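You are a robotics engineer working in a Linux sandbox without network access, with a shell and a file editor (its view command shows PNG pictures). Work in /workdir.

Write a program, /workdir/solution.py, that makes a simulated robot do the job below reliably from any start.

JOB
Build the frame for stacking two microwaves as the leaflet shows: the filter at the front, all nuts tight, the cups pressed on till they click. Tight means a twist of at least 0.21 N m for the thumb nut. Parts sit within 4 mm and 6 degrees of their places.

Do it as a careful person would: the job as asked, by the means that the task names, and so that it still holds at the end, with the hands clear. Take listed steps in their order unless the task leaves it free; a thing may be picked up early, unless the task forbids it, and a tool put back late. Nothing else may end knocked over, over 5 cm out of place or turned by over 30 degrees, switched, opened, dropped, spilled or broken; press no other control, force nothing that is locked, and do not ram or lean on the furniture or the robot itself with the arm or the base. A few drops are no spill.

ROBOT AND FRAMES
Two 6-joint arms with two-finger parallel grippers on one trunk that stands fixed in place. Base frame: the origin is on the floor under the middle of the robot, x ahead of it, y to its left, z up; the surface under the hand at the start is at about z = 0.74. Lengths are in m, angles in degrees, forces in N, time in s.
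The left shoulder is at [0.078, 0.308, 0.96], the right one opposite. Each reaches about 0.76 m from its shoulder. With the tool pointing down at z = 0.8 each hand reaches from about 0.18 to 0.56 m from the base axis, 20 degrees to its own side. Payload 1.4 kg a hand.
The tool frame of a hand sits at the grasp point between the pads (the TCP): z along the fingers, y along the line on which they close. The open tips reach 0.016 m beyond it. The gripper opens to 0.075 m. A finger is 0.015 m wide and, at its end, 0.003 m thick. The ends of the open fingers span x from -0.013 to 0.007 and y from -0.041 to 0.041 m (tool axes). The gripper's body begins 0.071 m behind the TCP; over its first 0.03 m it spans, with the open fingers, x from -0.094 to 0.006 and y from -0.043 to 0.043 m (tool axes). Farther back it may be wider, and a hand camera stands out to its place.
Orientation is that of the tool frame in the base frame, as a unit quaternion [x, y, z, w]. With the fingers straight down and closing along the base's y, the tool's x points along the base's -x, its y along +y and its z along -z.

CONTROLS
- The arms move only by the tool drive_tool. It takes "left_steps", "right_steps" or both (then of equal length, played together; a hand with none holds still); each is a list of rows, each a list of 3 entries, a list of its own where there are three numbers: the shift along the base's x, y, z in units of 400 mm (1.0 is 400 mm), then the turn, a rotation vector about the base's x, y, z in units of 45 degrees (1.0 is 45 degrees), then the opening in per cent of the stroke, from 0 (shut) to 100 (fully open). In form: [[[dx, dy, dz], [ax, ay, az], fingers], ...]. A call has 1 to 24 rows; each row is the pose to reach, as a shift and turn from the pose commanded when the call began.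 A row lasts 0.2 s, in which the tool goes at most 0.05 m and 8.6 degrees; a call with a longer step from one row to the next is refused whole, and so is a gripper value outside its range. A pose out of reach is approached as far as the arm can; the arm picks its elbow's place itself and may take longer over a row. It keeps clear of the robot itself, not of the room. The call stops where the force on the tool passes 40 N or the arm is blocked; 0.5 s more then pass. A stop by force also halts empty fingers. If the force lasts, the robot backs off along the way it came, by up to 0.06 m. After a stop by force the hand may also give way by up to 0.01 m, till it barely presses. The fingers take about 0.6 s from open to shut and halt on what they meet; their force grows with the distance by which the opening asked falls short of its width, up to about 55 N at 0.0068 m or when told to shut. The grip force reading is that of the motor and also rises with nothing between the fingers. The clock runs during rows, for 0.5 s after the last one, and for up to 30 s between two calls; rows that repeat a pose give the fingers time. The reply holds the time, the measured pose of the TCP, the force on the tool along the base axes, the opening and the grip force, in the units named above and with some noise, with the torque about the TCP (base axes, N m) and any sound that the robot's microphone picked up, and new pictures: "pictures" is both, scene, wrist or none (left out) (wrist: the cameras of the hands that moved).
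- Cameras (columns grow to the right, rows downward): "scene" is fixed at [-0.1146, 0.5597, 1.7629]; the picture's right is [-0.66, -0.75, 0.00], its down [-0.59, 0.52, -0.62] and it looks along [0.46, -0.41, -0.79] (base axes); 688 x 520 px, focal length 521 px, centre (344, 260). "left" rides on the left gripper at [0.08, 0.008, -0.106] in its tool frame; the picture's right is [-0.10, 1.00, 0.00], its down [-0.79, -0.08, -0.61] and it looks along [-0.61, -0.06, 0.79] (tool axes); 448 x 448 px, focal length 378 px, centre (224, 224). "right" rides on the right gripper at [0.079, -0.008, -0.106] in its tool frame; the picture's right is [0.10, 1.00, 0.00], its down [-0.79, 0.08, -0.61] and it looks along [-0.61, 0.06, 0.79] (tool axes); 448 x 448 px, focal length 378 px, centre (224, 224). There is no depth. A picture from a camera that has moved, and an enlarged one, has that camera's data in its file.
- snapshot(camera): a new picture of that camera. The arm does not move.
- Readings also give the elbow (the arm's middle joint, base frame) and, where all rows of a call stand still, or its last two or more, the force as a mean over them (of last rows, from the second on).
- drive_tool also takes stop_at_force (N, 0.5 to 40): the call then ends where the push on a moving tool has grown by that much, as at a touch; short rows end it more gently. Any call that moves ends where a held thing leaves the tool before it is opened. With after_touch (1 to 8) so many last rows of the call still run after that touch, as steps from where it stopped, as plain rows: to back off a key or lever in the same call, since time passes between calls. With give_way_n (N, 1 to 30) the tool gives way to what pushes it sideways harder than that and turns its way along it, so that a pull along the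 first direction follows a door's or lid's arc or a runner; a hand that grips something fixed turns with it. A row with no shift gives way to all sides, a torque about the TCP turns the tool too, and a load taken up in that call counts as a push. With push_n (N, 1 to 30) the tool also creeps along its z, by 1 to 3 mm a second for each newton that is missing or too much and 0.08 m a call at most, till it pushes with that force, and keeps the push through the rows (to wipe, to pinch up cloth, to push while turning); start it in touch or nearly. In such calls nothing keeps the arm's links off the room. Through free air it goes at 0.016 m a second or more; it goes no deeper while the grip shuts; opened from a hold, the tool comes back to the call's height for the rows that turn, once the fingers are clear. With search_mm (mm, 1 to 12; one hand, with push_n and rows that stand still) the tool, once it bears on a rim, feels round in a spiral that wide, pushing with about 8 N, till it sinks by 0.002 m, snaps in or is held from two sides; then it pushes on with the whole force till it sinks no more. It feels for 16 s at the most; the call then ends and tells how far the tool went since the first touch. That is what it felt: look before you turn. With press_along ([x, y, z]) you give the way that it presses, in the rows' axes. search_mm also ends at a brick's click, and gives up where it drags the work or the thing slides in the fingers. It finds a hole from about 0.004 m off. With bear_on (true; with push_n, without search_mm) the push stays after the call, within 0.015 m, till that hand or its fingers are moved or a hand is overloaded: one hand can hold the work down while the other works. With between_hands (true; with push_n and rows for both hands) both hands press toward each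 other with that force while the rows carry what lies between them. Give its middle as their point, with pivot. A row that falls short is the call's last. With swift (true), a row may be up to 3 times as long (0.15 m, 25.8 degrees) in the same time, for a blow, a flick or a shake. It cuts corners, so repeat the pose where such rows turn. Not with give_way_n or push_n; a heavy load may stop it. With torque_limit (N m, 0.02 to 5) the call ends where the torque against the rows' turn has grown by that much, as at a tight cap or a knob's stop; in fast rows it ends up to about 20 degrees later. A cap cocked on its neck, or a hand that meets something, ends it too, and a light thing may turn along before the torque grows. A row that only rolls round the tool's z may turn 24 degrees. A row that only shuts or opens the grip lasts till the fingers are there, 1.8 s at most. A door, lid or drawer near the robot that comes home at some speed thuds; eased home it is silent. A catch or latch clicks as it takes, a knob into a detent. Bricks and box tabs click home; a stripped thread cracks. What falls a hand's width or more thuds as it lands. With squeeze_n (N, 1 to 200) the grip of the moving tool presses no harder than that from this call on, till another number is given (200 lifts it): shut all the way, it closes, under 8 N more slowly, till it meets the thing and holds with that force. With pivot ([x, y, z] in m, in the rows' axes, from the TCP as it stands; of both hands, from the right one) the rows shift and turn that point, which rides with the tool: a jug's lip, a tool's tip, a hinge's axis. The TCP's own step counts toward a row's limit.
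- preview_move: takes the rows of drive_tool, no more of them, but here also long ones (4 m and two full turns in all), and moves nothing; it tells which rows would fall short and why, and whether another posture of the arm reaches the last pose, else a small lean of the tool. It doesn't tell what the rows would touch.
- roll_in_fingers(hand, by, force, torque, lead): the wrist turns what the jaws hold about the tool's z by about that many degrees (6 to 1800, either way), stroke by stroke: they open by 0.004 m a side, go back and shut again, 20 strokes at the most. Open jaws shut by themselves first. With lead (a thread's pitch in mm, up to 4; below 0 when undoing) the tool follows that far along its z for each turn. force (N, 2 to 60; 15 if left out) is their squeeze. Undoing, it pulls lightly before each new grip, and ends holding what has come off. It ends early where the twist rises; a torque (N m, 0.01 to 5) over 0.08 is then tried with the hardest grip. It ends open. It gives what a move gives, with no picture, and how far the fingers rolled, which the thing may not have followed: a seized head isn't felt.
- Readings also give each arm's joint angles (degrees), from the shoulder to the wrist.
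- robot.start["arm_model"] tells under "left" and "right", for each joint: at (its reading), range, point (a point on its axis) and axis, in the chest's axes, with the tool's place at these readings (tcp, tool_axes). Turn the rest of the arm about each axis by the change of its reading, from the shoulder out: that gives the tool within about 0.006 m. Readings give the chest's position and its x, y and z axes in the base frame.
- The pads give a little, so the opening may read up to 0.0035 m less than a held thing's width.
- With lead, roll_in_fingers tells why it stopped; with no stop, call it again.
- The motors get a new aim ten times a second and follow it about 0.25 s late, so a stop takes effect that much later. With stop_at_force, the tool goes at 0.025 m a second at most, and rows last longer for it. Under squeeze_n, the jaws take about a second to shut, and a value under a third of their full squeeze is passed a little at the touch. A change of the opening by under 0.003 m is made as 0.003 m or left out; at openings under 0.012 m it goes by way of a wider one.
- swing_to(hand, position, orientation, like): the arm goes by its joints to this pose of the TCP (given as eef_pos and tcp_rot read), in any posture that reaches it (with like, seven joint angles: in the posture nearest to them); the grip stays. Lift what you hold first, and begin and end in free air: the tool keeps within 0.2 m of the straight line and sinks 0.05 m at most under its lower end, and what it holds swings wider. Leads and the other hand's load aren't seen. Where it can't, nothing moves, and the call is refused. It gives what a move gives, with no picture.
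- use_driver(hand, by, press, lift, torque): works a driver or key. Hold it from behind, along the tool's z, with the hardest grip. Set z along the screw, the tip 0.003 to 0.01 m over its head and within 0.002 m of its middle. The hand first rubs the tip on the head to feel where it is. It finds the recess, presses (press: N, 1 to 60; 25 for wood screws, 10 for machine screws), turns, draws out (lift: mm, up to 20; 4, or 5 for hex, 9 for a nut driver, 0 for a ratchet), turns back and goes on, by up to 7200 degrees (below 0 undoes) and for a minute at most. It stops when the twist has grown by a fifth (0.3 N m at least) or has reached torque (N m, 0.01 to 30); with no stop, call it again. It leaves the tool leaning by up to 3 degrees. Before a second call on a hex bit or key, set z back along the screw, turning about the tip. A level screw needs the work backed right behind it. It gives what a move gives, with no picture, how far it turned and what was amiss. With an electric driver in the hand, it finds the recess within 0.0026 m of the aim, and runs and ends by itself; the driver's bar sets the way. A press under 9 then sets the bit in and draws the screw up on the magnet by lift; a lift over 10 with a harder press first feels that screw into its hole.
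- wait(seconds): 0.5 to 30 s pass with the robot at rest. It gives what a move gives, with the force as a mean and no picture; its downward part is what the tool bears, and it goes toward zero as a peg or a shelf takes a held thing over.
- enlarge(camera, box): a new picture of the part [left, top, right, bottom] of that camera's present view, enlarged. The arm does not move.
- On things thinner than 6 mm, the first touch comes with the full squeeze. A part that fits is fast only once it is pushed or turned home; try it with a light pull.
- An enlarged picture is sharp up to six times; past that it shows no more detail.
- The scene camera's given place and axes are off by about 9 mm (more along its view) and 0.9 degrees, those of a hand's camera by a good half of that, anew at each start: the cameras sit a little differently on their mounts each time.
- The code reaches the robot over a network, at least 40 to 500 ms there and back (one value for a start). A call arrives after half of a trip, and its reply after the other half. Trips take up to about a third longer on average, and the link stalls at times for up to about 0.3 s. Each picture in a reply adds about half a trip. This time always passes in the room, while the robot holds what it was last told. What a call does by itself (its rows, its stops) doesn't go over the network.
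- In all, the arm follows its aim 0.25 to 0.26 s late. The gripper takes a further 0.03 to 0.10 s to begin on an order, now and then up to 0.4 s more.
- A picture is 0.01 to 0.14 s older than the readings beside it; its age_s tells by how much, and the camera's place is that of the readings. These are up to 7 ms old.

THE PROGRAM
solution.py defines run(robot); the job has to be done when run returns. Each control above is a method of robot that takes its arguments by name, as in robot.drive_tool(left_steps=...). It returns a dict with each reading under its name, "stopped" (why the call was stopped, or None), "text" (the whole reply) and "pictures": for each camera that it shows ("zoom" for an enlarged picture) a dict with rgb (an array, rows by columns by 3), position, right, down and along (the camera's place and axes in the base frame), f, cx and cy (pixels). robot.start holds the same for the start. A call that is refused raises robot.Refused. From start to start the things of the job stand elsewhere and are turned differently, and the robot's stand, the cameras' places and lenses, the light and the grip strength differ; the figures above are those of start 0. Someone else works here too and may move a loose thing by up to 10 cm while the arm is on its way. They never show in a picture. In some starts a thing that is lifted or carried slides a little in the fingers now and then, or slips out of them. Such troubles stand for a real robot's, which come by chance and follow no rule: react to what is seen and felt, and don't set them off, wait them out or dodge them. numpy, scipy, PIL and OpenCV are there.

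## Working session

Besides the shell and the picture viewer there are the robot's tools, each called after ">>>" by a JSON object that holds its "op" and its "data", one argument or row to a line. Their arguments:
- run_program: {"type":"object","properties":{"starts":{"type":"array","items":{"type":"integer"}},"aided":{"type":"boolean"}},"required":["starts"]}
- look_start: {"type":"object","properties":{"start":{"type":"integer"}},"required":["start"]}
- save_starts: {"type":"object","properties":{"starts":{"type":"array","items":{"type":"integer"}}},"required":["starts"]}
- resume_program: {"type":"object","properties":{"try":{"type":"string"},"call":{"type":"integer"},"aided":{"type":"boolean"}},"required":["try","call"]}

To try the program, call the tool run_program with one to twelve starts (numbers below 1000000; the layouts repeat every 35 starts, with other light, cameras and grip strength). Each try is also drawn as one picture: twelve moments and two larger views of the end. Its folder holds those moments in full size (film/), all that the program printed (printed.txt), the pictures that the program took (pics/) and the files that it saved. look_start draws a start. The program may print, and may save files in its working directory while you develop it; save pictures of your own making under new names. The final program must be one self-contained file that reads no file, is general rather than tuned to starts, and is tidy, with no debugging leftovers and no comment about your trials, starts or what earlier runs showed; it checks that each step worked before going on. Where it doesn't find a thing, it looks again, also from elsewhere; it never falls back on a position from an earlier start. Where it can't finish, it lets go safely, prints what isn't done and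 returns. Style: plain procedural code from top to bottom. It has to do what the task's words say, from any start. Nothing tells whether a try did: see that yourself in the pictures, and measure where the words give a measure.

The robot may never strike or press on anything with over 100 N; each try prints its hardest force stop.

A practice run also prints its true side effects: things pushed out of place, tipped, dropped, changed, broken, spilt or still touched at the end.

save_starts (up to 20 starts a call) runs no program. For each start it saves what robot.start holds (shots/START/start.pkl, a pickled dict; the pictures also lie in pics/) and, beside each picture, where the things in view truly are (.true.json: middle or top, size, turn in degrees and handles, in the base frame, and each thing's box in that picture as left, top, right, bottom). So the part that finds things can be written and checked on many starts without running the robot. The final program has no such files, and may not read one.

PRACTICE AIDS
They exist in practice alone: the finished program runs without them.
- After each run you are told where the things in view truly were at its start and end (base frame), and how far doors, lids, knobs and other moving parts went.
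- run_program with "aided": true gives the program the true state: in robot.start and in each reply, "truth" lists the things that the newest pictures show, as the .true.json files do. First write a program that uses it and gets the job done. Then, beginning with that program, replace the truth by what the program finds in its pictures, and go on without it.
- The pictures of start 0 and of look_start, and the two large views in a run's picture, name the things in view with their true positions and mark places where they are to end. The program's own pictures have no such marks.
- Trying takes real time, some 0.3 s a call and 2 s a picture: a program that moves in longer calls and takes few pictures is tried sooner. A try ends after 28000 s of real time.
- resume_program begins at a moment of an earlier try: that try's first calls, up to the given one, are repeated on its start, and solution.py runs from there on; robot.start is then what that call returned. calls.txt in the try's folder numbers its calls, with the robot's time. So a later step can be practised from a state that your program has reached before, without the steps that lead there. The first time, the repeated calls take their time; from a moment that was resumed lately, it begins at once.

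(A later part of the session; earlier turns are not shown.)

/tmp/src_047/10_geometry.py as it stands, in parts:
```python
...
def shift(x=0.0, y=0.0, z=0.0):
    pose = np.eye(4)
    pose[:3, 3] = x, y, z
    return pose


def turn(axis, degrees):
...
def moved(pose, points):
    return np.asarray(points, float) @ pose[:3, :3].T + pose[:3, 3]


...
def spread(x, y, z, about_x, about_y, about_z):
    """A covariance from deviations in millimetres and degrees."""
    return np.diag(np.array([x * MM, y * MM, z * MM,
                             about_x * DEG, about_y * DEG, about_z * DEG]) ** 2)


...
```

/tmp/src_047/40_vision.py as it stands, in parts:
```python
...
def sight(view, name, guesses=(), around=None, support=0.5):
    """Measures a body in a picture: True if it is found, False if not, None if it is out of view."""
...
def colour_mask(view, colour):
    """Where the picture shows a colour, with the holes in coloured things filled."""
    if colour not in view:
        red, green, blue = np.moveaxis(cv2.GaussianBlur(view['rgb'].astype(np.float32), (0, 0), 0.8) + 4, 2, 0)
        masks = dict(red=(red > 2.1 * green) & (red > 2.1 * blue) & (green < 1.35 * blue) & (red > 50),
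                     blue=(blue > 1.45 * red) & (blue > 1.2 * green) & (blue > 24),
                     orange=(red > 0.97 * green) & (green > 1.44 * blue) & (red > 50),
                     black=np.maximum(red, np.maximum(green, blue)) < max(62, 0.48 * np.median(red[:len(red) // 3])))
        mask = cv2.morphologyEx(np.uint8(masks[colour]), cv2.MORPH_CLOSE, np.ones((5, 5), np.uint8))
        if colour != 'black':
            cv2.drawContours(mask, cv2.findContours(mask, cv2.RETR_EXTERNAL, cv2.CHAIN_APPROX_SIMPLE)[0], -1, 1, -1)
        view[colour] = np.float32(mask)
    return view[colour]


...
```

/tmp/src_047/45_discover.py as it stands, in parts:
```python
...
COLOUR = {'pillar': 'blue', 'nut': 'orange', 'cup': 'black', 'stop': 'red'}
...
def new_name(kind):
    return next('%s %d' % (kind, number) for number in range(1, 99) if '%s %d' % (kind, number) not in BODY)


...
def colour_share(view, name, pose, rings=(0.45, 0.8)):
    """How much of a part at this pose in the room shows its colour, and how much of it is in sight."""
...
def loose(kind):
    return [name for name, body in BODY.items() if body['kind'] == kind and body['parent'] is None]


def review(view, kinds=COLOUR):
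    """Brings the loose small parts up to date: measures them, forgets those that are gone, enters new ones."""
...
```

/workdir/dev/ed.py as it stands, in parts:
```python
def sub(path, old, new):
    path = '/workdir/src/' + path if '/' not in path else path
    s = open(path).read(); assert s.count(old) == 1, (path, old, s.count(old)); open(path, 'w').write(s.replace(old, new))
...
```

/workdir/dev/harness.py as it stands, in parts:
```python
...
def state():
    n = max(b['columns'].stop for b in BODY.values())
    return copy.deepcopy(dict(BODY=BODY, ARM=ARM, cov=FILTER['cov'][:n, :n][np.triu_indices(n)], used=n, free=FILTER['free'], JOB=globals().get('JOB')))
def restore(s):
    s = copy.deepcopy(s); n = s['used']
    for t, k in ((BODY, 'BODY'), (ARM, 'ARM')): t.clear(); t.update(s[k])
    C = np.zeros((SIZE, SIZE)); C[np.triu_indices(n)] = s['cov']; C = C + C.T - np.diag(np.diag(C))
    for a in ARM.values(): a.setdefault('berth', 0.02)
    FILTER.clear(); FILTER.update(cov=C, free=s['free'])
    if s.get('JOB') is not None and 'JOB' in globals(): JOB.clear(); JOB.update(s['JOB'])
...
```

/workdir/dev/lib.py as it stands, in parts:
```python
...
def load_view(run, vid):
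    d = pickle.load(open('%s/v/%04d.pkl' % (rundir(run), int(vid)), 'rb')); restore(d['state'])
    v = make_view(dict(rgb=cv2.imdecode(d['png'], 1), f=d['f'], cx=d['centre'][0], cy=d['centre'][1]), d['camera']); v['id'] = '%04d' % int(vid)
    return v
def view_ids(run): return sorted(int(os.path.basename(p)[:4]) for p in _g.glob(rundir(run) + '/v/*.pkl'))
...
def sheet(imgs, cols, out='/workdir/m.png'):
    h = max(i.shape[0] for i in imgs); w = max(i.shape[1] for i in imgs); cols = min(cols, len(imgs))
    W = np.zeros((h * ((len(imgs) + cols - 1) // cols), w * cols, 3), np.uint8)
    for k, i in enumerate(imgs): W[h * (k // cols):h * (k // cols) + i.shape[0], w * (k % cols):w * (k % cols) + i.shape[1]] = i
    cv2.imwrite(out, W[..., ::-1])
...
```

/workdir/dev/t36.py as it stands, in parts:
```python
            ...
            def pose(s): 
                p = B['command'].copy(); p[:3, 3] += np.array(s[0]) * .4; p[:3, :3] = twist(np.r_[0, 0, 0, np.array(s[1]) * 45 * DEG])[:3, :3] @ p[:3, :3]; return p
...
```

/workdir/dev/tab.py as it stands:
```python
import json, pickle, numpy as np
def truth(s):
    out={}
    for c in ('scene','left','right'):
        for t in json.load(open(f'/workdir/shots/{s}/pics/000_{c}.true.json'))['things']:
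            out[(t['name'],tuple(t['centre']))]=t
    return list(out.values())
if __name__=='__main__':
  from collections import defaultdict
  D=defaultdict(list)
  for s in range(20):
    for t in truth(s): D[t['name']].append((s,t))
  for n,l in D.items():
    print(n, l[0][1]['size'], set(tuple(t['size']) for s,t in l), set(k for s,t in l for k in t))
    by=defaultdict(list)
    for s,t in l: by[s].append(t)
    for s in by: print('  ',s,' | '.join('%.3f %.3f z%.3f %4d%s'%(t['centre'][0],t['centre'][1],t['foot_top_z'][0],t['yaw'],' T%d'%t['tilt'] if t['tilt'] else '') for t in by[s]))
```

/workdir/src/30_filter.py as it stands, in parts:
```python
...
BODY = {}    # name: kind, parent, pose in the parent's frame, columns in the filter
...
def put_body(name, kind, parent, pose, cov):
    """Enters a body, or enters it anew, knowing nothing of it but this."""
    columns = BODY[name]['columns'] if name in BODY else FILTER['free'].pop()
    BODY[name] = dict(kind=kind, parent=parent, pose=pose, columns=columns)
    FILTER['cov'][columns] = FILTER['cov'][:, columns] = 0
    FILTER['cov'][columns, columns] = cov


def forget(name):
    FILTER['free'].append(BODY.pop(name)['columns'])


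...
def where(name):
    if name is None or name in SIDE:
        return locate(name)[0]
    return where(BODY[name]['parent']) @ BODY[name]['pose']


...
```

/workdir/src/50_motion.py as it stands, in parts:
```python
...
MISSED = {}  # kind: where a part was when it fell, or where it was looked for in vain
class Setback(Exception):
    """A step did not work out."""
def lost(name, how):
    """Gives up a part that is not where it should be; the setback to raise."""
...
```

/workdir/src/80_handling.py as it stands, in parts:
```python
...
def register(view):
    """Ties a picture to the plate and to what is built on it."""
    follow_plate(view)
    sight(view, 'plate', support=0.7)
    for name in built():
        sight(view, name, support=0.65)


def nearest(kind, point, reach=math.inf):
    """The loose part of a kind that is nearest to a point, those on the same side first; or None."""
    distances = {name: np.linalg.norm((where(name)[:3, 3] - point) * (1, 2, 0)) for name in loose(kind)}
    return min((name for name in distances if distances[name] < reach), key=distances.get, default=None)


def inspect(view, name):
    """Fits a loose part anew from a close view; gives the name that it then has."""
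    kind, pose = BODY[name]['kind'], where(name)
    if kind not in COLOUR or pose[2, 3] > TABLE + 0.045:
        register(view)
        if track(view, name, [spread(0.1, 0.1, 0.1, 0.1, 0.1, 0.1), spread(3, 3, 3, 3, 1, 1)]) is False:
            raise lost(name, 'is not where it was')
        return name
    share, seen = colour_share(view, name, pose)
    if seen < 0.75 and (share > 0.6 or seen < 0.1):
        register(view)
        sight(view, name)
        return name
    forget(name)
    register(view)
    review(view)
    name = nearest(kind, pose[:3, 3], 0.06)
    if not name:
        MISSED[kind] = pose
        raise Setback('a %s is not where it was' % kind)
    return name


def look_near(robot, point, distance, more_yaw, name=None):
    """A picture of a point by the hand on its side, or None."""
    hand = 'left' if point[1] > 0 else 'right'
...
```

```bash
cd /workdir && cat dev/harness.py dev/lib.py dev/lg.sh dev/show.py dev/sum.py dev/panels.py dev/ed.py dev/tz.py dev/tru.py dev/calls.py; ls dev
```

```text
# ---- development harness
import os, pickle, time, json, copy, traceback
np.set_printoptions(precision=4, suppress=True, linewidth=220)
DBG = dict(n=0, t=0.0, view=None, views=0, calls=[], t0=time.time(), truth={})
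def log(*a):
    with open('log.txt', 'a') as f: print('[%d %.0fs]' % (DBG['n'], DBG['t']), *a, file=f)
def fmt(six): return '(%s | %s)' % (' '.join('%.2f' % v for v in six[:3] / MM), ' '.join('%.2f' % v for v in six[3:] / DEG))
def state():
    n = max(b['columns'].stop for b in BODY.values())
    return copy.deepcopy(dict(BODY=BODY, ARM=ARM, cov=FILTER['cov'][:n, :n][np.triu_indices(n)], used=n, free=FILTER['free'], JOB=globals().get('JOB')))
def restore(s):
    s = copy.deepcopy(s); n = s['used']
    for t, k in ((BODY, 'BODY'), (ARM, 'ARM')): t.clear(); t.update(s[k])
    C = np.zeros((SIZE, SIZE)); C[np.triu_indices(n)] = s['cov']; C = C + C.T - np.diag(np.diag(C))
    for a in ARM.values(): a.setdefault('berth', 0.02)
    FILTER.clear(); FILTER.update(cov=C, free=s['free'])
    if s.get('JOB') is not None and 'JOB' in globals(): JOB.clear(); JOB.update(s['JOB'])
def dbg_call(control, arguments, reply):
    DBG['n'] += 1; DBG['t'] = reply.get('t', DBG['t'])
    tr = reply.get('truth')
    if tr: DBG['truth'] = tr
    if 'left_eef_pos' in reply:
        rec = dict(n=DBG['n'], t=DBG['t'], control=control, args=arguments, text=reply['text'] if reply['stopped'] or control != 'wait' else '',
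                   arms={h: dict(q=a['q'], read=a['read'], command=a['command'], force=a['force'], torque=reply[h + '_wrist_torque'], opening=a['opening'], squeeze=a['squeeze'], held=a['held']) for h, a in ARM.items()})
        with open('calls.pkl', 'ab') as f: pickle.dump(rec, f)
    odd = [l for l in reply['text'].split('\n') if not re_reading(l)]
    if reply.get('stopped') or (odd and control not in ('snapshot', 'enlarge', 'preview_move')): log('  REPLY', control, reply.get('stopped'), odd)
def re_reading(l): return not l.strip() or l.split(':')[0].strip() in ('t', 'chest position', 'chest axes', 'truth') or l.startswith(('left_', 'right_')) or 'joints allow a turn' in l or l.startswith('stops so far')
def dbg_view(view):
    if 'id' not in view:
        view['id'] = '%04d' % DBG['n']; os.makedirs('v', exist_ok=True)
        pickle.dump(dict(state=state(), truth=DBG['truth'], camera=view['camera'], f=view['f'], centre=view['centre'], png=cv2.imencode('.png', view['rgb'])[1]), open('v/%s.pkl' % view['id'], 'wb'))
def dbg_sight(view, name, fit, found):
    dbg_view(view)
    if not fit: return
    d = untwist(inverse(inverse(where(view['camera'])) @ where(name)) @ fit['pose'])
    log('  see', view['id'], view['camera'][:5], name, 'OK ' if found else 'BAD', 'sup %.2f n %d sur %.1f' % (fit['support'], fit['count'], fit['surprise']), fmt(d), fit.get('note', ''))
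    with open('v/%s.fit' % view['id'], 'ab') as f: pickle.dump(dict(name=name, kind=BODY[name]['kind'], found=found, **fit), f)
def checkpoint(robot, tag):
    call(robot, 'wait', seconds=0.5); os.makedirs('ck', exist_ok=True)
    pickle.dump(dict(state=state(), n=DBG['n'], t=DBG['t']), open('ck/%04d_t%d_%s.pkl' % (DBG['n'], round(DBG['t'] * 10), tag.replace(' ', '_')), 'wb')); log('CHECKPOINT', tag, 'real %.0f' % (time.time() - DBG['t0']))
def resumed(robot):
    if robot.start.get('t', 0) < 0.2: return False
    DBG['resumed'] = True
    import glob
    for f in sorted(glob.glob('/workdir/runs/*/ck/*.pkl'), reverse=True):
        if '_t%d_' % round(robot.start['t'] * 10) not in f and ('_t' in os.path.basename(f)[4:6] or not f.startswith('/workdir/runs/038')): continue
        c = pickle.load(open(f, 'rb'))
        if abs(c['t'] - robot.start['t']) > 0.3 or any(np.abs(a['read'][:3, 3] - robot.start[h + '_eef_pos']).max() > 0.003 for h, a in c['state']['ARM'].items()): continue
        restore(c['state']); DBG['n'] = c['n']; DBG['t'] = c['t']; take_readings(robot.start)
        log('RESUMED', f, c['t'], robot.start['t']); return True
    raise RuntimeError('no checkpoint')
def truths(name, src=None):
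    tr = DBG['truth'] if src is None else src
    tr = tr['things'] if isinstance(tr, dict) else tr
    return [t for t in tr if t['name'] == name]
def dbg_log(*a): log(*a)
def dbg_hover(hand, goal, off): log('   hover', (off / MM).round(1).tolist(), '%.2f' % angle_between(where(hand), goal))
def dbg_parts():
    log('PARTS', [len(loose(k)) for k in COLOUR], '; '.join('%s %s T%.0f' % (n, (where(n)[:3, 3] / MM).round().astype(int).tolist(), math.degrees(math.acos(min(1, where(n)[2, 2])))) for n in sorted(things())))
DBG['setbacks'] = 0; DBG['max_setbacks'] = 99
def dbg_setback():
    DBG['setbacks'] += 1
    if DBG['setbacks'] > DBG['max_setbacks']: raise RuntimeError('too many setbacks')
JOB = {}
DBG['max_setbacks'] = 10
_start_filter = start_filter
def start_filter(start):
    if start.get('t', 0) < 0.2: _start_filter(start)
_get_bearings = get_bearings
def get_bearings(robot):
    if not DBG.get('resumed'): _get_bearings(robot); dbg_parts()
import glob as _g
exec(''.join(open(p).read() for p in sorted(_g.glob('/workdir/src/*.py'))) + open('/workdir/dev/harness.py').read())
def log(*a): print(*a)
def many(path):
    out = []
    if os.path.exists(path):
        with open(path, 'rb') as f:
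            while True:
                try: out.append(pickle.load(f))
                except EOFError: break
    return out
def rundir(r): return (_g.glob('/workdir/runs/%s' % r) or sorted(_g.glob('/workdir/runs/%s*' % r)))[0]
def load_view(run, vid):
    d = pickle.load(open('%s/v/%04d.pkl' % (rundir(run), int(vid)), 'rb')); restore(d['state'])
    v = make_view(dict(rgb=cv2.imdecode(d['png'], 1), f=d['f'], cx=d['centre'][0], cy=d['centre'][1]), d['camera']); v['id'] = '%04d' % int(vid)
    return v
def view_ids(run): return sorted(int(os.path.basename(p)[:4]) for p in _g.glob(rundir(run) + '/v/*.pkl'))
def dots(img, U, col, sc, r=0.6):
    for u in U: cv2.circle(img, tuple(np.round((u * sc - 0.5) * 16).astype(int).tolist()), int(16 * r), col, -1, cv2.LINE_AA, 4)
def overlay(view, fits, sc=1.0):
    img = cv2.resize(np.ascontiguousarray(view['rgb']), None, fx=sc, fy=sc, interpolation=cv2.INTER_CUBIC if sc > 1 else cv2.INTER_AREA)
    for f in fits:
        U = project(view, moved(f['pose'], f['dbg'][2])); g = f['dbg'][1]
        dots(img, U[g], (0, 255, 0) if f.get('found', True) else (255, 255, 0), sc); dots(img, U[~g], (255, 0, 255), sc)
    cv2.putText(img, view.get('id', ''), (2, 12), 0, 0.45, (255, 255, 0), 1)
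    return img
def sheet(imgs, cols, out='/workdir/m.png'):
    h = max(i.shape[0] for i in imgs); w = max(i.shape[1] for i in imgs); cols = min(cols, len(imgs))
    W = np.zeros((h * ((len(imgs) + cols - 1) // cols), w * cols, 3), np.uint8)
    for k, i in enumerate(imgs): W[h * (k // cols):h * (k // cols) + i.shape[0], w * (k % cols):w * (k % cols) + i.shape[1]] = i
    cv2.imwrite(out, W[..., ::-1])
def dbg_sight(view, name, fit, found):
    if fit:
        view.setdefault('fits', []).append(dict(fit, found=found, name=name))
        if VERBOSE[0]: print('  see', view.get('id'), name, found, 'sup %.2f n %d sur %.1f' % (fit['support'], fit['count'], fit['surprise']), fmt(untwist(inverse(inverse(where(view['camera'])) @ where(name)) @ fit['pose'])), fit.get('note', ''))
def dbg_view(view): pass
def plot(series, w=440, h=300, title=''):
    img = np.full((h, w, 3), 255, np.uint8); X = np.concatenate([s[0] for s in series]); Y = np.concatenate([s[1] for s in series])
    x0, x1, y0, y1 = X.min(), X.max() + 1e-9, Y.min(), Y.max() + 1e-9
    f = lambda x, y: (int(45 + (x - x0) / (x1 - x0) * (w - 55)), int(h - 20 - (y - y0) / (y1 - y0) * (h - 40)))
    for y in np.linspace(y0, y1, 5): cv2.line(img, f(x0, y), f(x1, y), (225, 225, 225)); cv2.putText(img, '%.2f' % y, (0, f(x0, y)[1] + 4), 0, 0.38, (0, 0, 0))
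    for x in np.linspace(x0, x1, 5): cv2.line(img, f(x, y0), f(x, y1), (225, 225, 225)); cv2.putText(img, '%.2f' % x, (f(x, y0)[0] - 22, h - 4), 0, 0.38, (0, 0, 0))
    for s, c in zip(series, [(220, 0, 0), (0, 0, 220), (0, 150, 0), (200, 120, 0), (150, 0, 150), (0, 150, 150)] * 9):
        P = [f(x, y) for x, y in zip(s[0], s[1])]
        for p in P: cv2.circle(img, p, 2, c, -1)
        if len(s) > 2:
            for a, b in zip(P[:-1], P[1:]): cv2.line(img, a, b, c, 1, cv2.LINE_AA)
    cv2.putText(img, title, (50, 12), 0, 0.45, (0, 0, 0)); return img

VERBOSE = [True]
def replay_view(run, i):
    """Loads a view but keeps the present filter, taking over only the arms' postures."""
    keep = state(); v = load_view(run, i); post = {h: {k: ARM[h][k] for k in POSTURE + ('opening', 'read')} for h in ARM}; restore(keep)
    for h, arm in ARM.items():
        k = np.exp(-np.linalg.norm(post[h]['q'] - arm['q']) / 40); w = slice(arm['columns'].stop - 6, arm['columns'].stop)
        FILTER['cov'][w] *= k; FILTER['cov'][:, w] *= k; FILTER['cov'][w, w] += np.diag(WANDER ** 2 * (1 - k ** 2)); arm['terms'][-6:] *= k; arm.update(post[h])
    return v
sys_path = __import__('sys').path; sys_path.insert(0, '/workdir/dev')
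from tab import truth as start_truth
TRUE_NAME = {'pillar': 'corner pillar', 'nut': 'thumb nut', 'cup': 'foot cup', 'stop': 'rear stop', 'rail': 'top rail', 'short vent': 'short vent panel', 'long vent': 'long vent panel', 'filter': 'air filter', 'plate': 'stacking plate'}
#!/bin/bash
# lg.sh run from to [pattern of see lines to keep]
d=$(ls -d /workdir/runs/$1* | head -1)
awk -v a=${2:-0} -v b=${3:-99999} -v p="${4:-NOTHING}" '{n=substr($1,2)+0} /^\[/{keep=(n>=a&&n<=b)} keep&&($3!="see"||$0~p)&&($3!="hover"||"hover"~p){print}' $d/log.txt | sed 's/  */ /g; s/array//g; s/\([0-9]\.[0-9][0-9]\)[0-9]*/\1/g' | cut -c1-150
import sys
exec(open('/workdir/dev/lib.py').read())
run, cols, sc = sys.argv[1], int(sys.argv[2]), float(sys.argv[3]); imgs = []
for a in sys.argv[4:]:
    ids = [i for i in view_ids(run) if int(a.split('-')[0]) <= i <= int(a.split('-')[-1])]
    for i in ids:
        v = load_view(run, i); imgs.append(overlay(v, many('%s/v/%04d.fit' % (rundir(run), i)), sc))
sheet(imgs, cols)
import sys, glob, re, collections
for d in sorted(glob.glob('/workdir/runs/%s*' % sys.argv[1]), key=lambda d: int(d.split('start')[1])):
    L = open(d + '/log.txt').read().split('\n'); out = []; last = None; rep = 0; ck = ''
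    for l in L:
        m = re.match(r'\[(\d+) (\d+)s\] +(.*)', l)
        if not m:
            if re.match(r'\S*(Error|Refused)', l): out.append(l[:120])
            continue
        n, t, x = m.groups(); e = None
        if x.startswith('CHECKPOINT'): ck = '%s@%s %ss r%s' % (' '.join(x.split()[1:-2]), n, t, x.split()[-1]); step = x.split()[1]
        elif x.startswith('SETBACK'): e = x[8:].replace('the ', '').replace('a ', '', 1)
        elif x.startswith('REPLY') and 'snap' not in x and 'grew by' not in x and not re.search(r"None \['stops so far[^']*'\]", x): e = 'R:' + re.sub(r"[\[\]']|drive_tool|None|REPLY", '', x).replace('stopped in row ','').replace(' hand','').replace('the ','').strip()[:30]
        elif x.startswith(('ALL DONE', 'FAILED')): e = x[:8]
        if e and e == last: rep += 1; out[-1] = re.sub(r' x\d+$', '', out[-1]) + ' x%d' % (rep + 1)
        elif e: out.append('%s %s' % (n, e)); last = e; rep = 0
    print(d.split('/')[-1], '|', ck, '|', '; '.join(out[:int(sys.argv[2]) if len(sys.argv) > 2 else 9]), '...%d' % len(out))
_checkpoint = checkpoint
def checkpoint(robot, tag):
    _checkpoint(robot, tag)
    if int(tag.split()[0]) >= 11: raise RuntimeError('enough')
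DBG['max_setbacks'] = 5
def sub(path, old, new):
    path = '/workdir/src/' + path if '/' not in path else path
    s = open(path).read(); assert s.count(old) == 1, (path, old, s.count(old)); open(path, 'w').write(s.replace(old, new))
def swap(path, name, new):
    """Replaces a whole top-level function."""
    import re
    path = '/workdir/src/' + path; s = open(path).read()
    m = re.search(r'^def %s\(.*?(?=^\S|\Z)' % name, s[:], re.S | re.M)
    a = s.index('def %s(' % name); m = re.search(r'\n\n\n(?=\S)|\n*\Z', s[a:])
    open(path, 'w').write(s[:a] + new.strip('\n') + s[a + m.start():] if new else s[:a] + s[a + m.end():])
import sys
exec(open('/workdir/dev/lib.py').read())
run = sys.argv[1]; last = {}
for i in view_ids(run):
    if not int(sys.argv[2]) <= i <= int(sys.argv[3]): continue
    d = pickle.load(open('%s/v/%04d.pkl' % (rundir(run), i), 'rb')); tr = d.get('truth') or []
    tr = tr['things'] if isinstance(tr, dict) else tr
    P = d['state']['BODY']['plate']['pose']; out = []
    for t in tr:
        p = moved(inverse(P), t['centre'])
        if abs(p[0]) < .25 and abs(p[1]) < .27 and t['name'] != 'stacking plate' and (len(sys.argv) < 5 or any(k in t['name'] for k in sys.argv[4:])):
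            key = (t['name'], int(np.round(p[0] / .13)), int(np.round(p[1] / .23))); val = (round(t['centre'][2] * 1000), t['tilt'])
            if last.get(key) != val: out.append('%s%s z%d t%d' % (key[0].split()[-2 if 'vent' in key[0] else -1][:4], key[1:], *val))
            last[key] = val
    if out: print(i, '; '.join(out))
import sys
exec(open('/workdir/dev/lib.py').read())
# tru.py run from to kind : estimate (after nothing fused) against truth, both in the plate's frame
run, a, b, kind = sys.argv[1], int(sys.argv[2]), int(sys.argv[3]), sys.argv[4]
for i in view_ids(run):
    if a <= i <= b:
        v = load_view(run, i); tr = pickle.load(open('%s/v/%04d.pkl' % (rundir(run), i), 'rb')).get('truth') or []
        tr = tr['things'] if isinstance(tr, dict) else tr
        P = [t for t in tr if t['name'] == 'stacking plate']
        if P: TP = shift(*P[0]['centre'][:2], TABLE) @ turn(2, (P[0]['yaw'] + 45) % 90 - 45)
        for n in things():
            if n.startswith(kind) and (BODY[n]['parent'] in SIDE or n == kind) and 'TP' in globals():
                e = on_plate(n); c = [t for t in tr if t['name'] == TRUE_NAME[BODY[n]['kind']]]
                if not c: continue
                t = min(c, key=lambda t: np.linalg.norm(moved(inverse(TP), t['centre']) - e[:3, 3]))
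                print(i, v['camera'][0], n, 'est', (e[:3, 3] / MM).round(1), 'yaw %.0f tilt %.0f' % (math.atan2(e[1, 0], e[0, 0]) / DEG, math.acos(abs(e[2, 2])) / DEG), 'true', (moved(inverse(TP), t['centre']) / MM).round(1), t['yaw'] - (P[0]['yaw'] + 45) % 90 + 45 if P else t['yaw'], t['tilt'])
import sys
exec(open('/workdir/dev/lib.py').read())
run, hand, a, b = sys.argv[1], sys.argv[2], int(sys.argv[3]), int(sys.argv[4])
for c in many(rundir(run) + '/calls.pkl'):
    if a <= c['n'] <= b and c['control'] not in ('snapshot', 'enlarge'):
        A = c['arms'][hand]; d = untwist(inverse(A['command']) @ A['read'])
        print(c['n'], '%.0f' % c['t'], c['control'][:5], (A['read'][:3, 3] / MM).round(1), 'lag', ((A['read'][:3, 3] - A['command'][:3, 3]) / MM).round(1), (d[3:] / DEG).round(1), 'F', A['force'], 'T', A['torque'], 'o %.1f' % (A['opening'] / MM), A['squeeze'])
armgap.py
base0.py
base1.py
build.py
cal.py
cal0.py
cal1.py
cal2.py
cal3.py
calls.py
dims.py
e1.py
e10.py
e11.py
e12.py
e13.py
e14.py
e15.py
e16.py
e17.py
e18.py
e2.py
e20.py
e21.py
e22.py
e3.py
e4.py
e5.py
e6.py
e7.py
e8.py
e9.py
ed.py
expnut.py
fits.py
harness.py
herr.py
jl.py
kin.py
lag.py
lg.sh
lib.py
mont.py
moves.py
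one.py
panels.py
pred.py
prof.py
rect0.py
resume.txt
show.py
slips.py
sum.py
t10.py
t11.py
t12.py
t13.py
t14.py
t15.py
t16.py
t17.py
t18.py
t19.py
t2.py
t20.py
t21.py
t22.py
t23.py
t24.py
t25.py
t26.py
t27.py
t28.py
t29.py
t3.py
t30.py
t31.py
t32.py
t33.py
t34.py
t35.py
t36.py
t4.py
t5.py
t6.py
t7.py
t8.py
t9.py
t_cal.py
tab.py
terms.py
tru.py
tz.py
vis0.py
```

```bash
cd /workdir && cat > dev/e23.py <<'EOF'
exec(open('/workdir/dev/ed.py').read())
sub('80_handling.py', '''    forget(name)
    register(view)
    review(view)
    name = nearest(kind, pose[:3, 3], 0.06)
    if not name:
        MISSED[kind] = pose
        raise Setback('a %s is not where it was' % kind)
    return name
''', '''    forget(name)
    register(view)
    review(view, [kind])
    name = nearest(kind, pose[:3, 3], 0.06)
    if not name:
        name = new_name(kind)
        put_body(name, kind, None, pose, spread(3, 3, 2, 2, 2, 4))
        if share < 0.5 or not sight(view, name, support=0.7):
            raise lost(name, 'is not where it was')
    review(view, [other for other in COLOUR if other != kind])
    return name
''')
EOF
python3 dev/e23.py; cat > dev/t37.py <<'EOF'
exec(open('/workdir/dev/lib.py').read())
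imgs=[]
for run, i in (('048_start44',134),('048_start44',138),('048_start44',142),('048_start44',146),('048_start41',119),('047_start37',147),('047_start41',115),('047_start41',163)):
    ids=view_ids(run); i=min(ids,key=lambda k:abs(k-i)); v=load_view(run,i)
    red, green, blue = np.moveaxis(cv2.GaussianBlur(v['rgb'].astype(np.float32), (0, 0), 0.8) + 4, 2, 0)
    strong=(blue > 1.45 * red) & (blue > 1.2 * green) & (blue > 24)
    weak=(blue > 1.15*red)&(blue>1.05*green)
    im=v['rgb'].copy(); m=colour_mask(v,'blue')>0
    o=im.copy(); o[weak]=(255,255,0); o[m]=(0,255,0); o[strong]=(0,0,255)
    imgs+= [cv2.resize(im,None,fx=.7,fy=.7),cv2.resize(o,None,fx=.7,fy=.7)]
sheet(imgs,4)
EOF
python3 dev/t37.py
```

```text
(no output)
```

View /workdir/m.png

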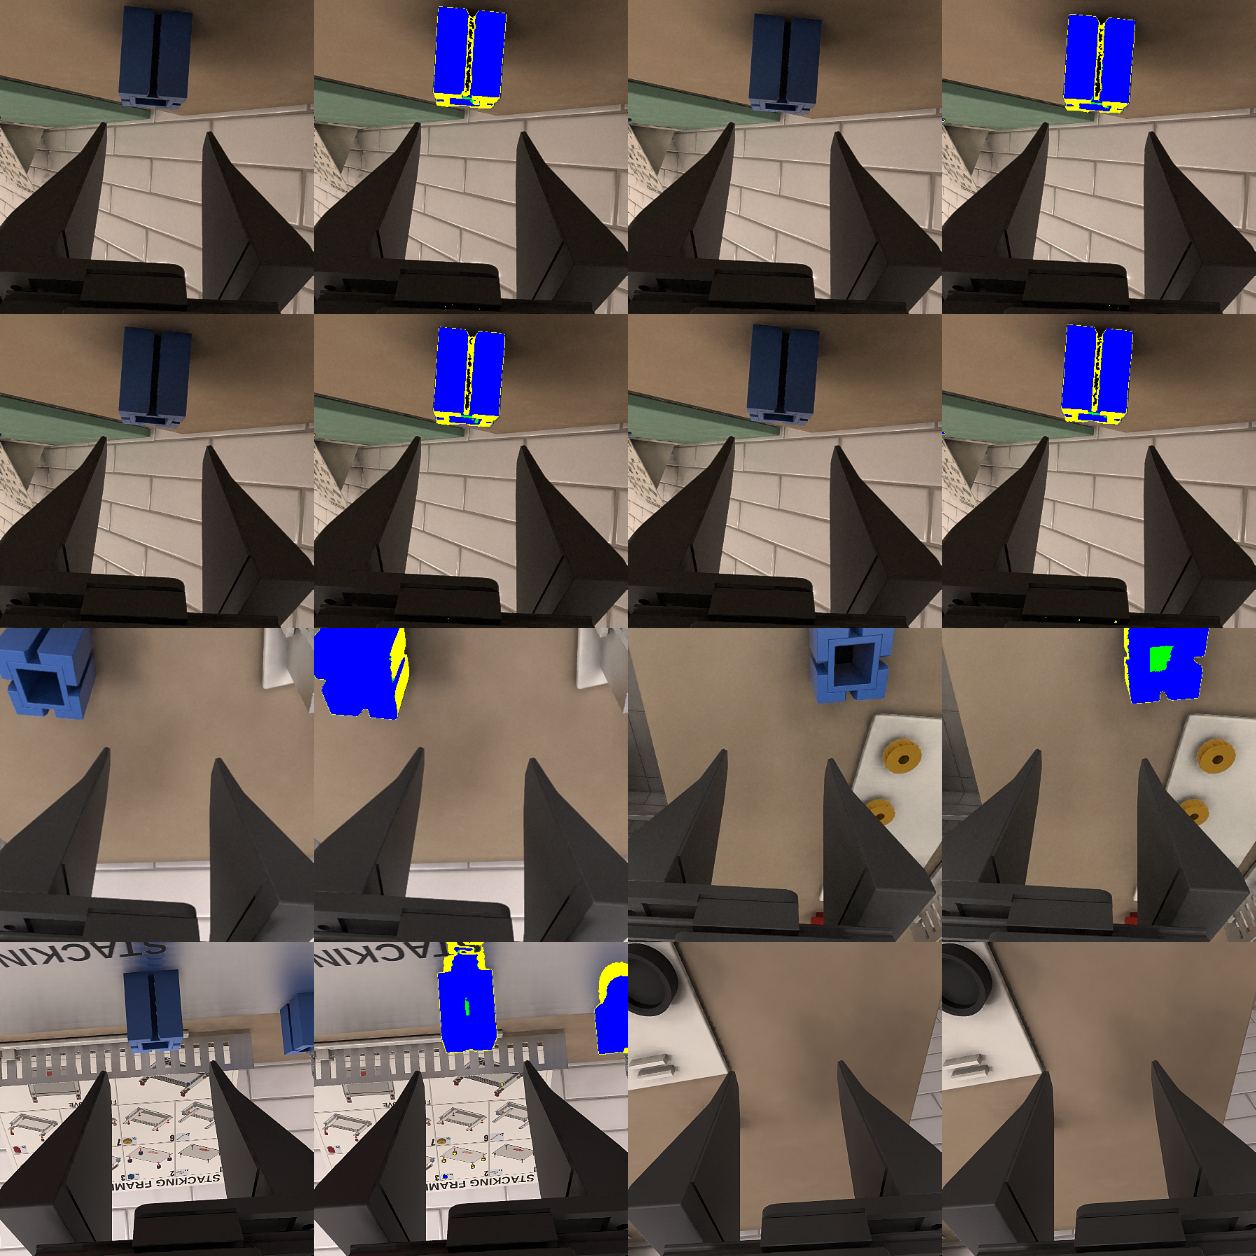

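```bash
cd /workdir && cat > dev/e24.py <<'EOF'
exec(open('/workdir/dev/ed.py').read())
sub('40_vision.py', '''        if colour != 'black':
''', '''        if colour == 'blue':
            mask |= cv2.morphologyEx(mask, cv2.MORPH_CLOSE, np.ones((21, 21), np.uint8)) & (blue + 8 > red)
        if colour != 'black':
''')
EOF
python3 dev/e24.py; cat > dev/t37.py <<'EOF'
exec(open('/workdir/dev/lib.py').read())
for run, i in (('048_start44',134),('048_start44',138),('048_start44',142),('048_start44',146),('048_start41',119),('047_start37',147),('047_start41',115),('047_start41',163)):
    ids=view_ids(run); i=min(ids,key=lambda k:abs(k-i)); v=load_view(run,i)
    # the view's state is after forget; take the pose from the preceding view
    j=ids[ids.index(i)-1]; keep=state(); load_view(run,j); old={n:copy.deepcopy(BODY[n]) for n in loose('pillar')}; restore(keep)
    hand=v['camera'].split()[0]
    tip=moved(where(hand),(0,0,0.05)); n=min(old,key=lambda n:np.linalg.norm(old[n]['pose'][:3,3]-tip))
    for m in loose('pillar'):
        if np.linalg.norm(where(m)[:3,3]-old[n]['pose'][:3,3])<0.03: forget(m)
    name=new_name('pillar'); put_body(name,'pillar',None,old[n]['pose'],spread(2,2,2,2,2,2))
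    print('==',run,i,n,old[n]['pose'][:3,3],colour_share(v,name,where(name)))
    try: r=inspect(v,name); print(r,where(r)[:3,3],[ (k,len(loose(k))) for k in COLOUR])
    except Setback as e: print('SETBACK',e)
EOF
python3 dev/t37.py | grep -v "see.*plate" | cut -c1-190
```

```text
== 048_start44 134 pillar 2 [ 0.6884 -0.5149  0.7667] (np.float64(0.984375), np.float64(1.0))
  see 0134 pillar 2 False sup 0.60 n 211 sur 1.2 (3.97 -0.19 -1.72 | 2.10 4.97 -3.35) new ['0.57', '0.52'] share 0.84 seen 0.77 beside 0.03
  see 0134 pillar 2 False sup 0.43 n 211 sur 0.7 (-0.28 0.61 0.92 | 4.42 -3.39 0.80) new ['0.89', '0.73'] share 0.99 seen 1.00 beside 0.00
  see 0134 pillar 2 True sup 0.97 n 226 sur 1.5 (-0.67 3.19 -2.15 | -4.11 6.93 -6.40) new ['0.99', '0.91'] share 1.00 seen 1.00 beside 0.00
  see 0134 cup 5 False sup 0.44 n 100 sur 1.0 (3.28 0.77 -1.87 | 4.29 0.76 -2.45) new ['0.91', '0.82'] share 1.00 seen 1.00 beside 0.20
pillar 2 [ 0.6846 -0.5134  0.766 ] [('pillar', 2), ('nut', 4), ('cup', 4), ('stop', 2)]
== 048_start44 138 pillar 1 [ 0.2043 -0.6536  0.7639] (np.float32(0.0), np.float64(0.0))
pillar 1 [ 0.2043 -0.6536  0.7639] [('pillar', 1), ('nut', 4), ('cup', 4), ('stop', 2)]
== 048_start44 142 pillar 1 [ 0.2037 -0.6536  0.7641] (np.float32(0.0), np.float64(0.0))
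pillar 1 [ 0.2037 -0.6536  0.7641] [('pillar', 1), ('nut', 4), ('cup', 4), ('stop', 2)]
== 048_start44 146 pillar 1 [ 0.204  -0.6536  0.764 ] (np.float32(0.0), np.float64(0.0))
pillar 1 [ 0.204  -0.6536  0.764 ] [('pillar', 1), ('nut', 4), ('cup', 4), ('stop', 2)]
== 048_start41 119 pillar 1 [ 0.5617 -0.4511  0.7648] (np.float64(0.0), np.float64(1.0))
  see 0119 pillar 1 False sup 0.60 n 213 sur 1.3 (2.65 -3.58 -2.47 | -1.27 -6.18 2.12) new ['0.96', '0.91'] share 0.96 seen 0.75 beside 0.00
  see 0119 pillar 1 False sup 0.34 n 132 sur 1.0 (-2.24 -3.21 0.45 | -3.09 4.37 1.71) new ['0.84', '0.74'] share 0.88 seen 0.62 beside 0.10
  see 0119 pillar 1 True sup 0.99 n 215 sur 1.7 (1.98 -0.07 -5.68 | 2.45 -7.23 -6.25) new ['0.65', '0.59'] share 0.94 seen 0.75 beside 0.00
SETBACK a pillar is not where it was
== 047_start37 147 pillar 1 [ 0.2829 -0.6461  0.7648] (np.float64(0.0), np.float64(1.0))
  see 0147 pillar 1 True sup 0.98 n 132 sur 1.7 (-2.18 -3.89 -4.42 | 5.02 8.44 -1.49) new ['1.03', '0.95'] share 1.00 seen 0.73 beside 0.00
SETBACK a pillar is not where it was
== 047_start41 115 pillar 4 [0.4415 0.0967 0.7772] (np.float64(0.863861083984375), np.float64(1.0))
  see 0115 pillar 2 True sup 0.82 n 109 sur 1.1 (-0.28 0.36 0.22 | -0.10 0.06 0.04) 
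  see 0115 pillar 4 False sup 0.64 n 91 sur 1.1 (-1.37 1.62 1.02 | 2.48 3.67 6.34) new ['0.59', '0.57'] share 1.00 seen 0.47 beside 0.14
  see 0115 pillar 4 False sup 0.36 n 252 sur 1.2 (-2.56 -0.50 0.65 | -3.09 2.51 -7.34) new ['0.56', '0.55'] share 0.51 seen 0.64 beside 0.06
  see 0115 pillar 4 False sup 0.62 n 286 sur 1.7 (1.16 -3.85 2.75 | -1.75 -6.69 -9.33) new ['0.73', '0.61'] share 0.72 seen 1.00 beside 0.00
  see 0115 pillar 4 False sup 0.34 n 187 sur 1.9 (0.85 3.19 3.34 | 0.20 0.87 2.26) 
SETBACK a pillar is not where it was
== 047_start41 163 pillar 3 [0.4269 0.6261 0.7626] (np.float64(0.0), np.float64(1.0))
SETBACK a pillar is not where it was
```

```bash
cd /workdir && cat > dev/t38.py <<'EOF'
exec(open('/workdir/dev/lib.py').read())
for run, i in (('048_start44',138),('048_start44',142),('048_start44',146)):
    v=load_view(run,i)
    name=new_name('pillar'); put_body(name,'pillar',None,shift(0.6846,-0.5134,0.765)@turn(2,20),spread(2,2,2,2,2,2))
    try: r=inspect(v,name); print(r,where(r)[:3,3],[ (k,len(loose(k))) for k in COLOUR])
    except Setback as e: print('SETBACK',e)
EOF
python3 dev/t38.py | grep -v "see.*plate" | cut -c1-190; bash dev/lg.sh 048_start43 200 300 | head -120
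```

```text
  see 0138 pillar 2 False sup 0.46 n 191 sur 1.4 (0.70 1.56 -1.27 | -9.72 -4.19 -0.49) new ['0.88', '0.77'] share 1.00 seen 1.00 beside 0.00
  see 0138 pillar 2 False sup 0.55 n 256 sur 1.9 (1.30 0.04 -1.58 | 3.52 -6.10 12.70) new ['0.61', '0.56'] share 0.68 seen 1.00 beside 0.02
  see 0138 pillar 2 True sup 0.88 n 297 sur 3.4 (-2.13 -0.33 0.94 | 0.02 -0.26 13.44) 
  see 0138 cup 5 False sup 0.49 n 109 sur 1.4 (0.12 1.96 1.16 | -0.90 1.56 -10.55) new ['0.97', '0.76'] share 0.95 seen 1.00 beside 0.12
  see 0138 cup 5 False sup 0.38 n 82 sur 1.8 (1.30 -5.25 -2.63 | 5.11 7.64 5.64) new ['0.84', '0.77'] share 0.00 seen 0.00 beside 0.07
pillar 2 [ 0.6831 -0.5142  0.7657] [('pillar', 2), ('nut', 4), ('cup', 4), ('stop', 2)]
  see 0142 pillar 2 False sup 0.66 n 322 sur 0.9 (0.48 -1.34 3.60 | 1.01 3.25 -2.54) new ['0.60', '0.52'] share 0.61 seen 1.00 beside 0.00
  see 0142 pillar 2 True sup 0.84 n 305 sur 1.7 (1.17 -2.50 0.67 | -2.00 -7.23 -10.25) new ['0.87', '0.76'] share 0.89 seen 1.00 beside 0.00
  see 0142 cup 5 False sup 0.42 n 114 sur 0.9 (2.79 1.84 -1.02 | 0.63 4.64 -0.28) new ['0.97', '0.67'] share 1.00 seen 1.00 beside 0.18
pillar 2 [ 0.6856 -0.5103  0.7659] [('pillar', 2), ('nut', 4), ('cup', 4), ('stop', 2)]
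  see 0146 pillar 2 False sup 0.71 n 304 sur 0.9 (-1.13 -1.51 -2.21 | 4.79 -3.06 -1.61) new ['0.56', '0.51'] share 0.73 seen 0.88 beside 0.03
  see 0146 pillar 2 True sup 1.00 n 220 sur 1.2 (-0.27 3.41 0.62 | 5.11 -5.31 -4.09) new ['0.92', '0.88'] share 1.00 seen 1.00 beside 0.00
  see 0146 cup 5 False sup 0.46 n 96 sur 1.7 (0.44 4.74 0.43 | 1.19 -11.44 1.10) new ['0.93', '0.77'] share 1.00 seen 0.53 beside 0.13
  see 0146 cup 5 True sup 0.79 n 118 sur 1.4 (-2.15 4.85 1.26 | -2.63 6.47 2.13) new ['0.88', '0.82'] share 1.00 seen 1.00 beside 0.23
pillar 2 [ 0.684  -0.5131  0.7656] [('pillar', 2), ('nut', 4), ('cup', 5), ('stop', 2)]
[201 387s] at [[5.0, -2.1, 65.8], [1.1, -2.6, 47.4]] [ 2.1 -0.7 -0.7]
[201 387s] steer [-2. -0.7] [65.8 47.4]
[203 390s] at [[5.5, -2.0, 62.9], [0.9, -2.3, 47.2]] [ 2.6 -0.8 0.1]
[205 392s] at [[5.9, -2.0, 62.3], [1.1, -2.2, 47.3]] [ 0.5 -0.5 0.4]
[205 392s] steer [-2.8 -0.7] [62.3 47.3]
[207 395s] at [[6.1, -1.8, 61.8], [1.1, -2.1, 47.4]] [-1.4 0.1 0.5]
[209 398s] at [[6.7, -1.6, 54.9], [0.6, -1.7, 44.7]] [-0.2 0.2 -0.5]
[212 404s] short 1.9
[213 406s] short 1.1
[214 407s] short 0.8
[215 408s] short 0.5
[216 410s] steer [-3.9 -1.7] [53.4 39.6]
[217 411s] steer [-3.2 -1.6] [53.3 39.5]
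[218 412s] steer [-3.2 -1.5] [53.8 39.3]
[219 413s] steer [ 4.8 -1.5] [54.4 38.1]
[220 414s] steer [ 4.1 -1.4] [54.2 38.2]
[221 415s] steer [ 1.8 -1.3] [54.8 37.9]
[224 419s] at [[1.8, -1.0, 52.5], [1.7, -1.2, 39.9]] [-4.8 0.6 0.1]
[224 419s] steer [ 1.4 -1.1] [52.5 39.9]
[225 420s] steer [ 1.9 -1.5] [52.8 39.6]
[226 421s] steer [-3.4 -1.2] [52.5 39.7]
[227 422s] steer [-3. -1.1] [52.7 39.4]
[228 423s] steer [-3. -1.1] [52.8 39.5]
[229 424s] steer [-2.9 -1.1] [52.6 39.3]
[232 427s] at [[6.6, -1.4, 53.2], [1.9, -1.6, 39.6]] [-3.7 0.9 0.8]
[232 427s] steer [-3.4 -1.3] [53.2 39.6]
[233 428s] steer [-3.3 -1.1] [53.3 39.7]
[234 429s] steer [-2.7 -1.8] [53.2 39.7]
[235 430s] steer [-1.9 -1.2] [52.8 39.4]
[236 431s] steer [-2.3 -1. ] [52.8 39.4]
[237 432s] steer [ 0.3 -1.4] [53.2 39.5]
[240 435s] at [[3.1, -1.7, 53.9], [2.5, -2.0, 39.0]] [-1.8 -0.1 0.8]
[240 435s] steer [ 0.1 -1.9] [53.9 39. ]
[241 436s] steer [-0. -2.] [54. 39.1]
[242 437s] steer [-0.1 -2.1] [54. 39.1]
[243 438s] steer [-0.9 -1.4] [54.2 39.1]
[244 439s] steer [-0.7 -1.5] [54. 38.9]
[245 440s] steer [-1. -0.9] [54.4 38.6]
[248 443s] at [[4.9, -0.8, 52.2], [0.9, -1.0, 40.6]] [-4.2 0.4 0.1]
[248 443s] steer [-1.7 -0.3] [52.2 40.6]
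[249 444s] steer [-1.4 -0.5] [52.4 40.7]
[250 445s] steer [-1.2 -0.5] [53. 40.7]
[251 446s] steer [-1.3 -0.4] [52.5 40.8]
[252 447s] steer [-0.7 -0.6] [52.7 40.4]
[253 448s] steer [ 0.7 -1.2] [52. 40.7]
[256 451s] FOLLOW right 0.70 0.95 n 160 sur 1.6 (-3.00 0.46 -1.25 | -0.10 0.40 -0.04)
[256 451s] at [[2.8, -1.5, 54.1], [2.2, -1.7, 40.2]] [-0.1 0.5 1.8]
[257 453s] SETBACK a long vent does not go in
[266 468s] at [[4.5, -1.0, 76.9], [0.2, -1.5, 56.2]] [ 2.1 -0.1 -1.3]
[267 470s] steer [-1.3 0.2] [76.8 56.1]
[269 473s] at [[8.1, 0.8, 67.9], [1.6, 0.4, 50.6]] [ 3.1 -1. 0.4]
[269 473s] steer [-4.8 -1.1] [67.9 50.6]
[270 474s] steer [-5.2 -0.7] [66.5 48.3]
[271 476s] steer [-1.4 2.4] [65.4 48.2]
[272 476s] steer [-1.4 2.4] [65.3 48.1]
[273 478s] steer [-2. 1.6] [65.6 48. ]
[275 479s] at [[6.3, 2.2, 58.4], [-1.6, 2.1, 50.9]] [ 3.8 -1.6 -0.3]
[275 479s] steer [-3. 2.2] [58.4 50.9]
[276 481s] steer [1.9 2.1] [57.8 51. ]
[277 482s] steer [-1. -2.9] [57.8 50.7]
[279 484s] at [[4.7, 1.8, 56.4], [3.1, 1.7, 51.0]] [ 0.4 0.6 -1. ]
[279 484s] steer [-1.3 -2.5] [56.4 51. ]
[280 485s] steer [ 1. -0.1] [56.2 51. ]
[281 486s] steer [0.7 0.2] [56.3 51.2]
[282 487s] steer [-0.2 -0.1] [56.6 50.6]
[283 488s] steer [-0.7 1.7] [54.7 50. ]
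[284 489s] steer [-2.4 2.1] [54.3 49.3]
[287 492s] at [[-0.2, 3.3, 52.9], [-7.2, 3.2, 50.4]] [-4.9 0.8 -1.7]
[287 492s] steer [3.5 7.7] [52.9 50.4]
[288 494s] steer [-1.1 7.1] [53.2 49.5]
[289 495s] steer [-0.9 5.7] [53.8 48.8]
[290 496s] steer [-0.9 5.7] [53.9 48.9]
[291 497s] steer [-0.7 3.2] [54.3 49.4]
[292 498s] steer [0.4 0.7] [54.3 50. ]
[295 500s] at [[3.9, 2.0, 52.4], [0.4, 2.0, 50.7]] [ 1.7 -0.5 0.3]
[296 502s] SETBACK a long vent does not go in
```

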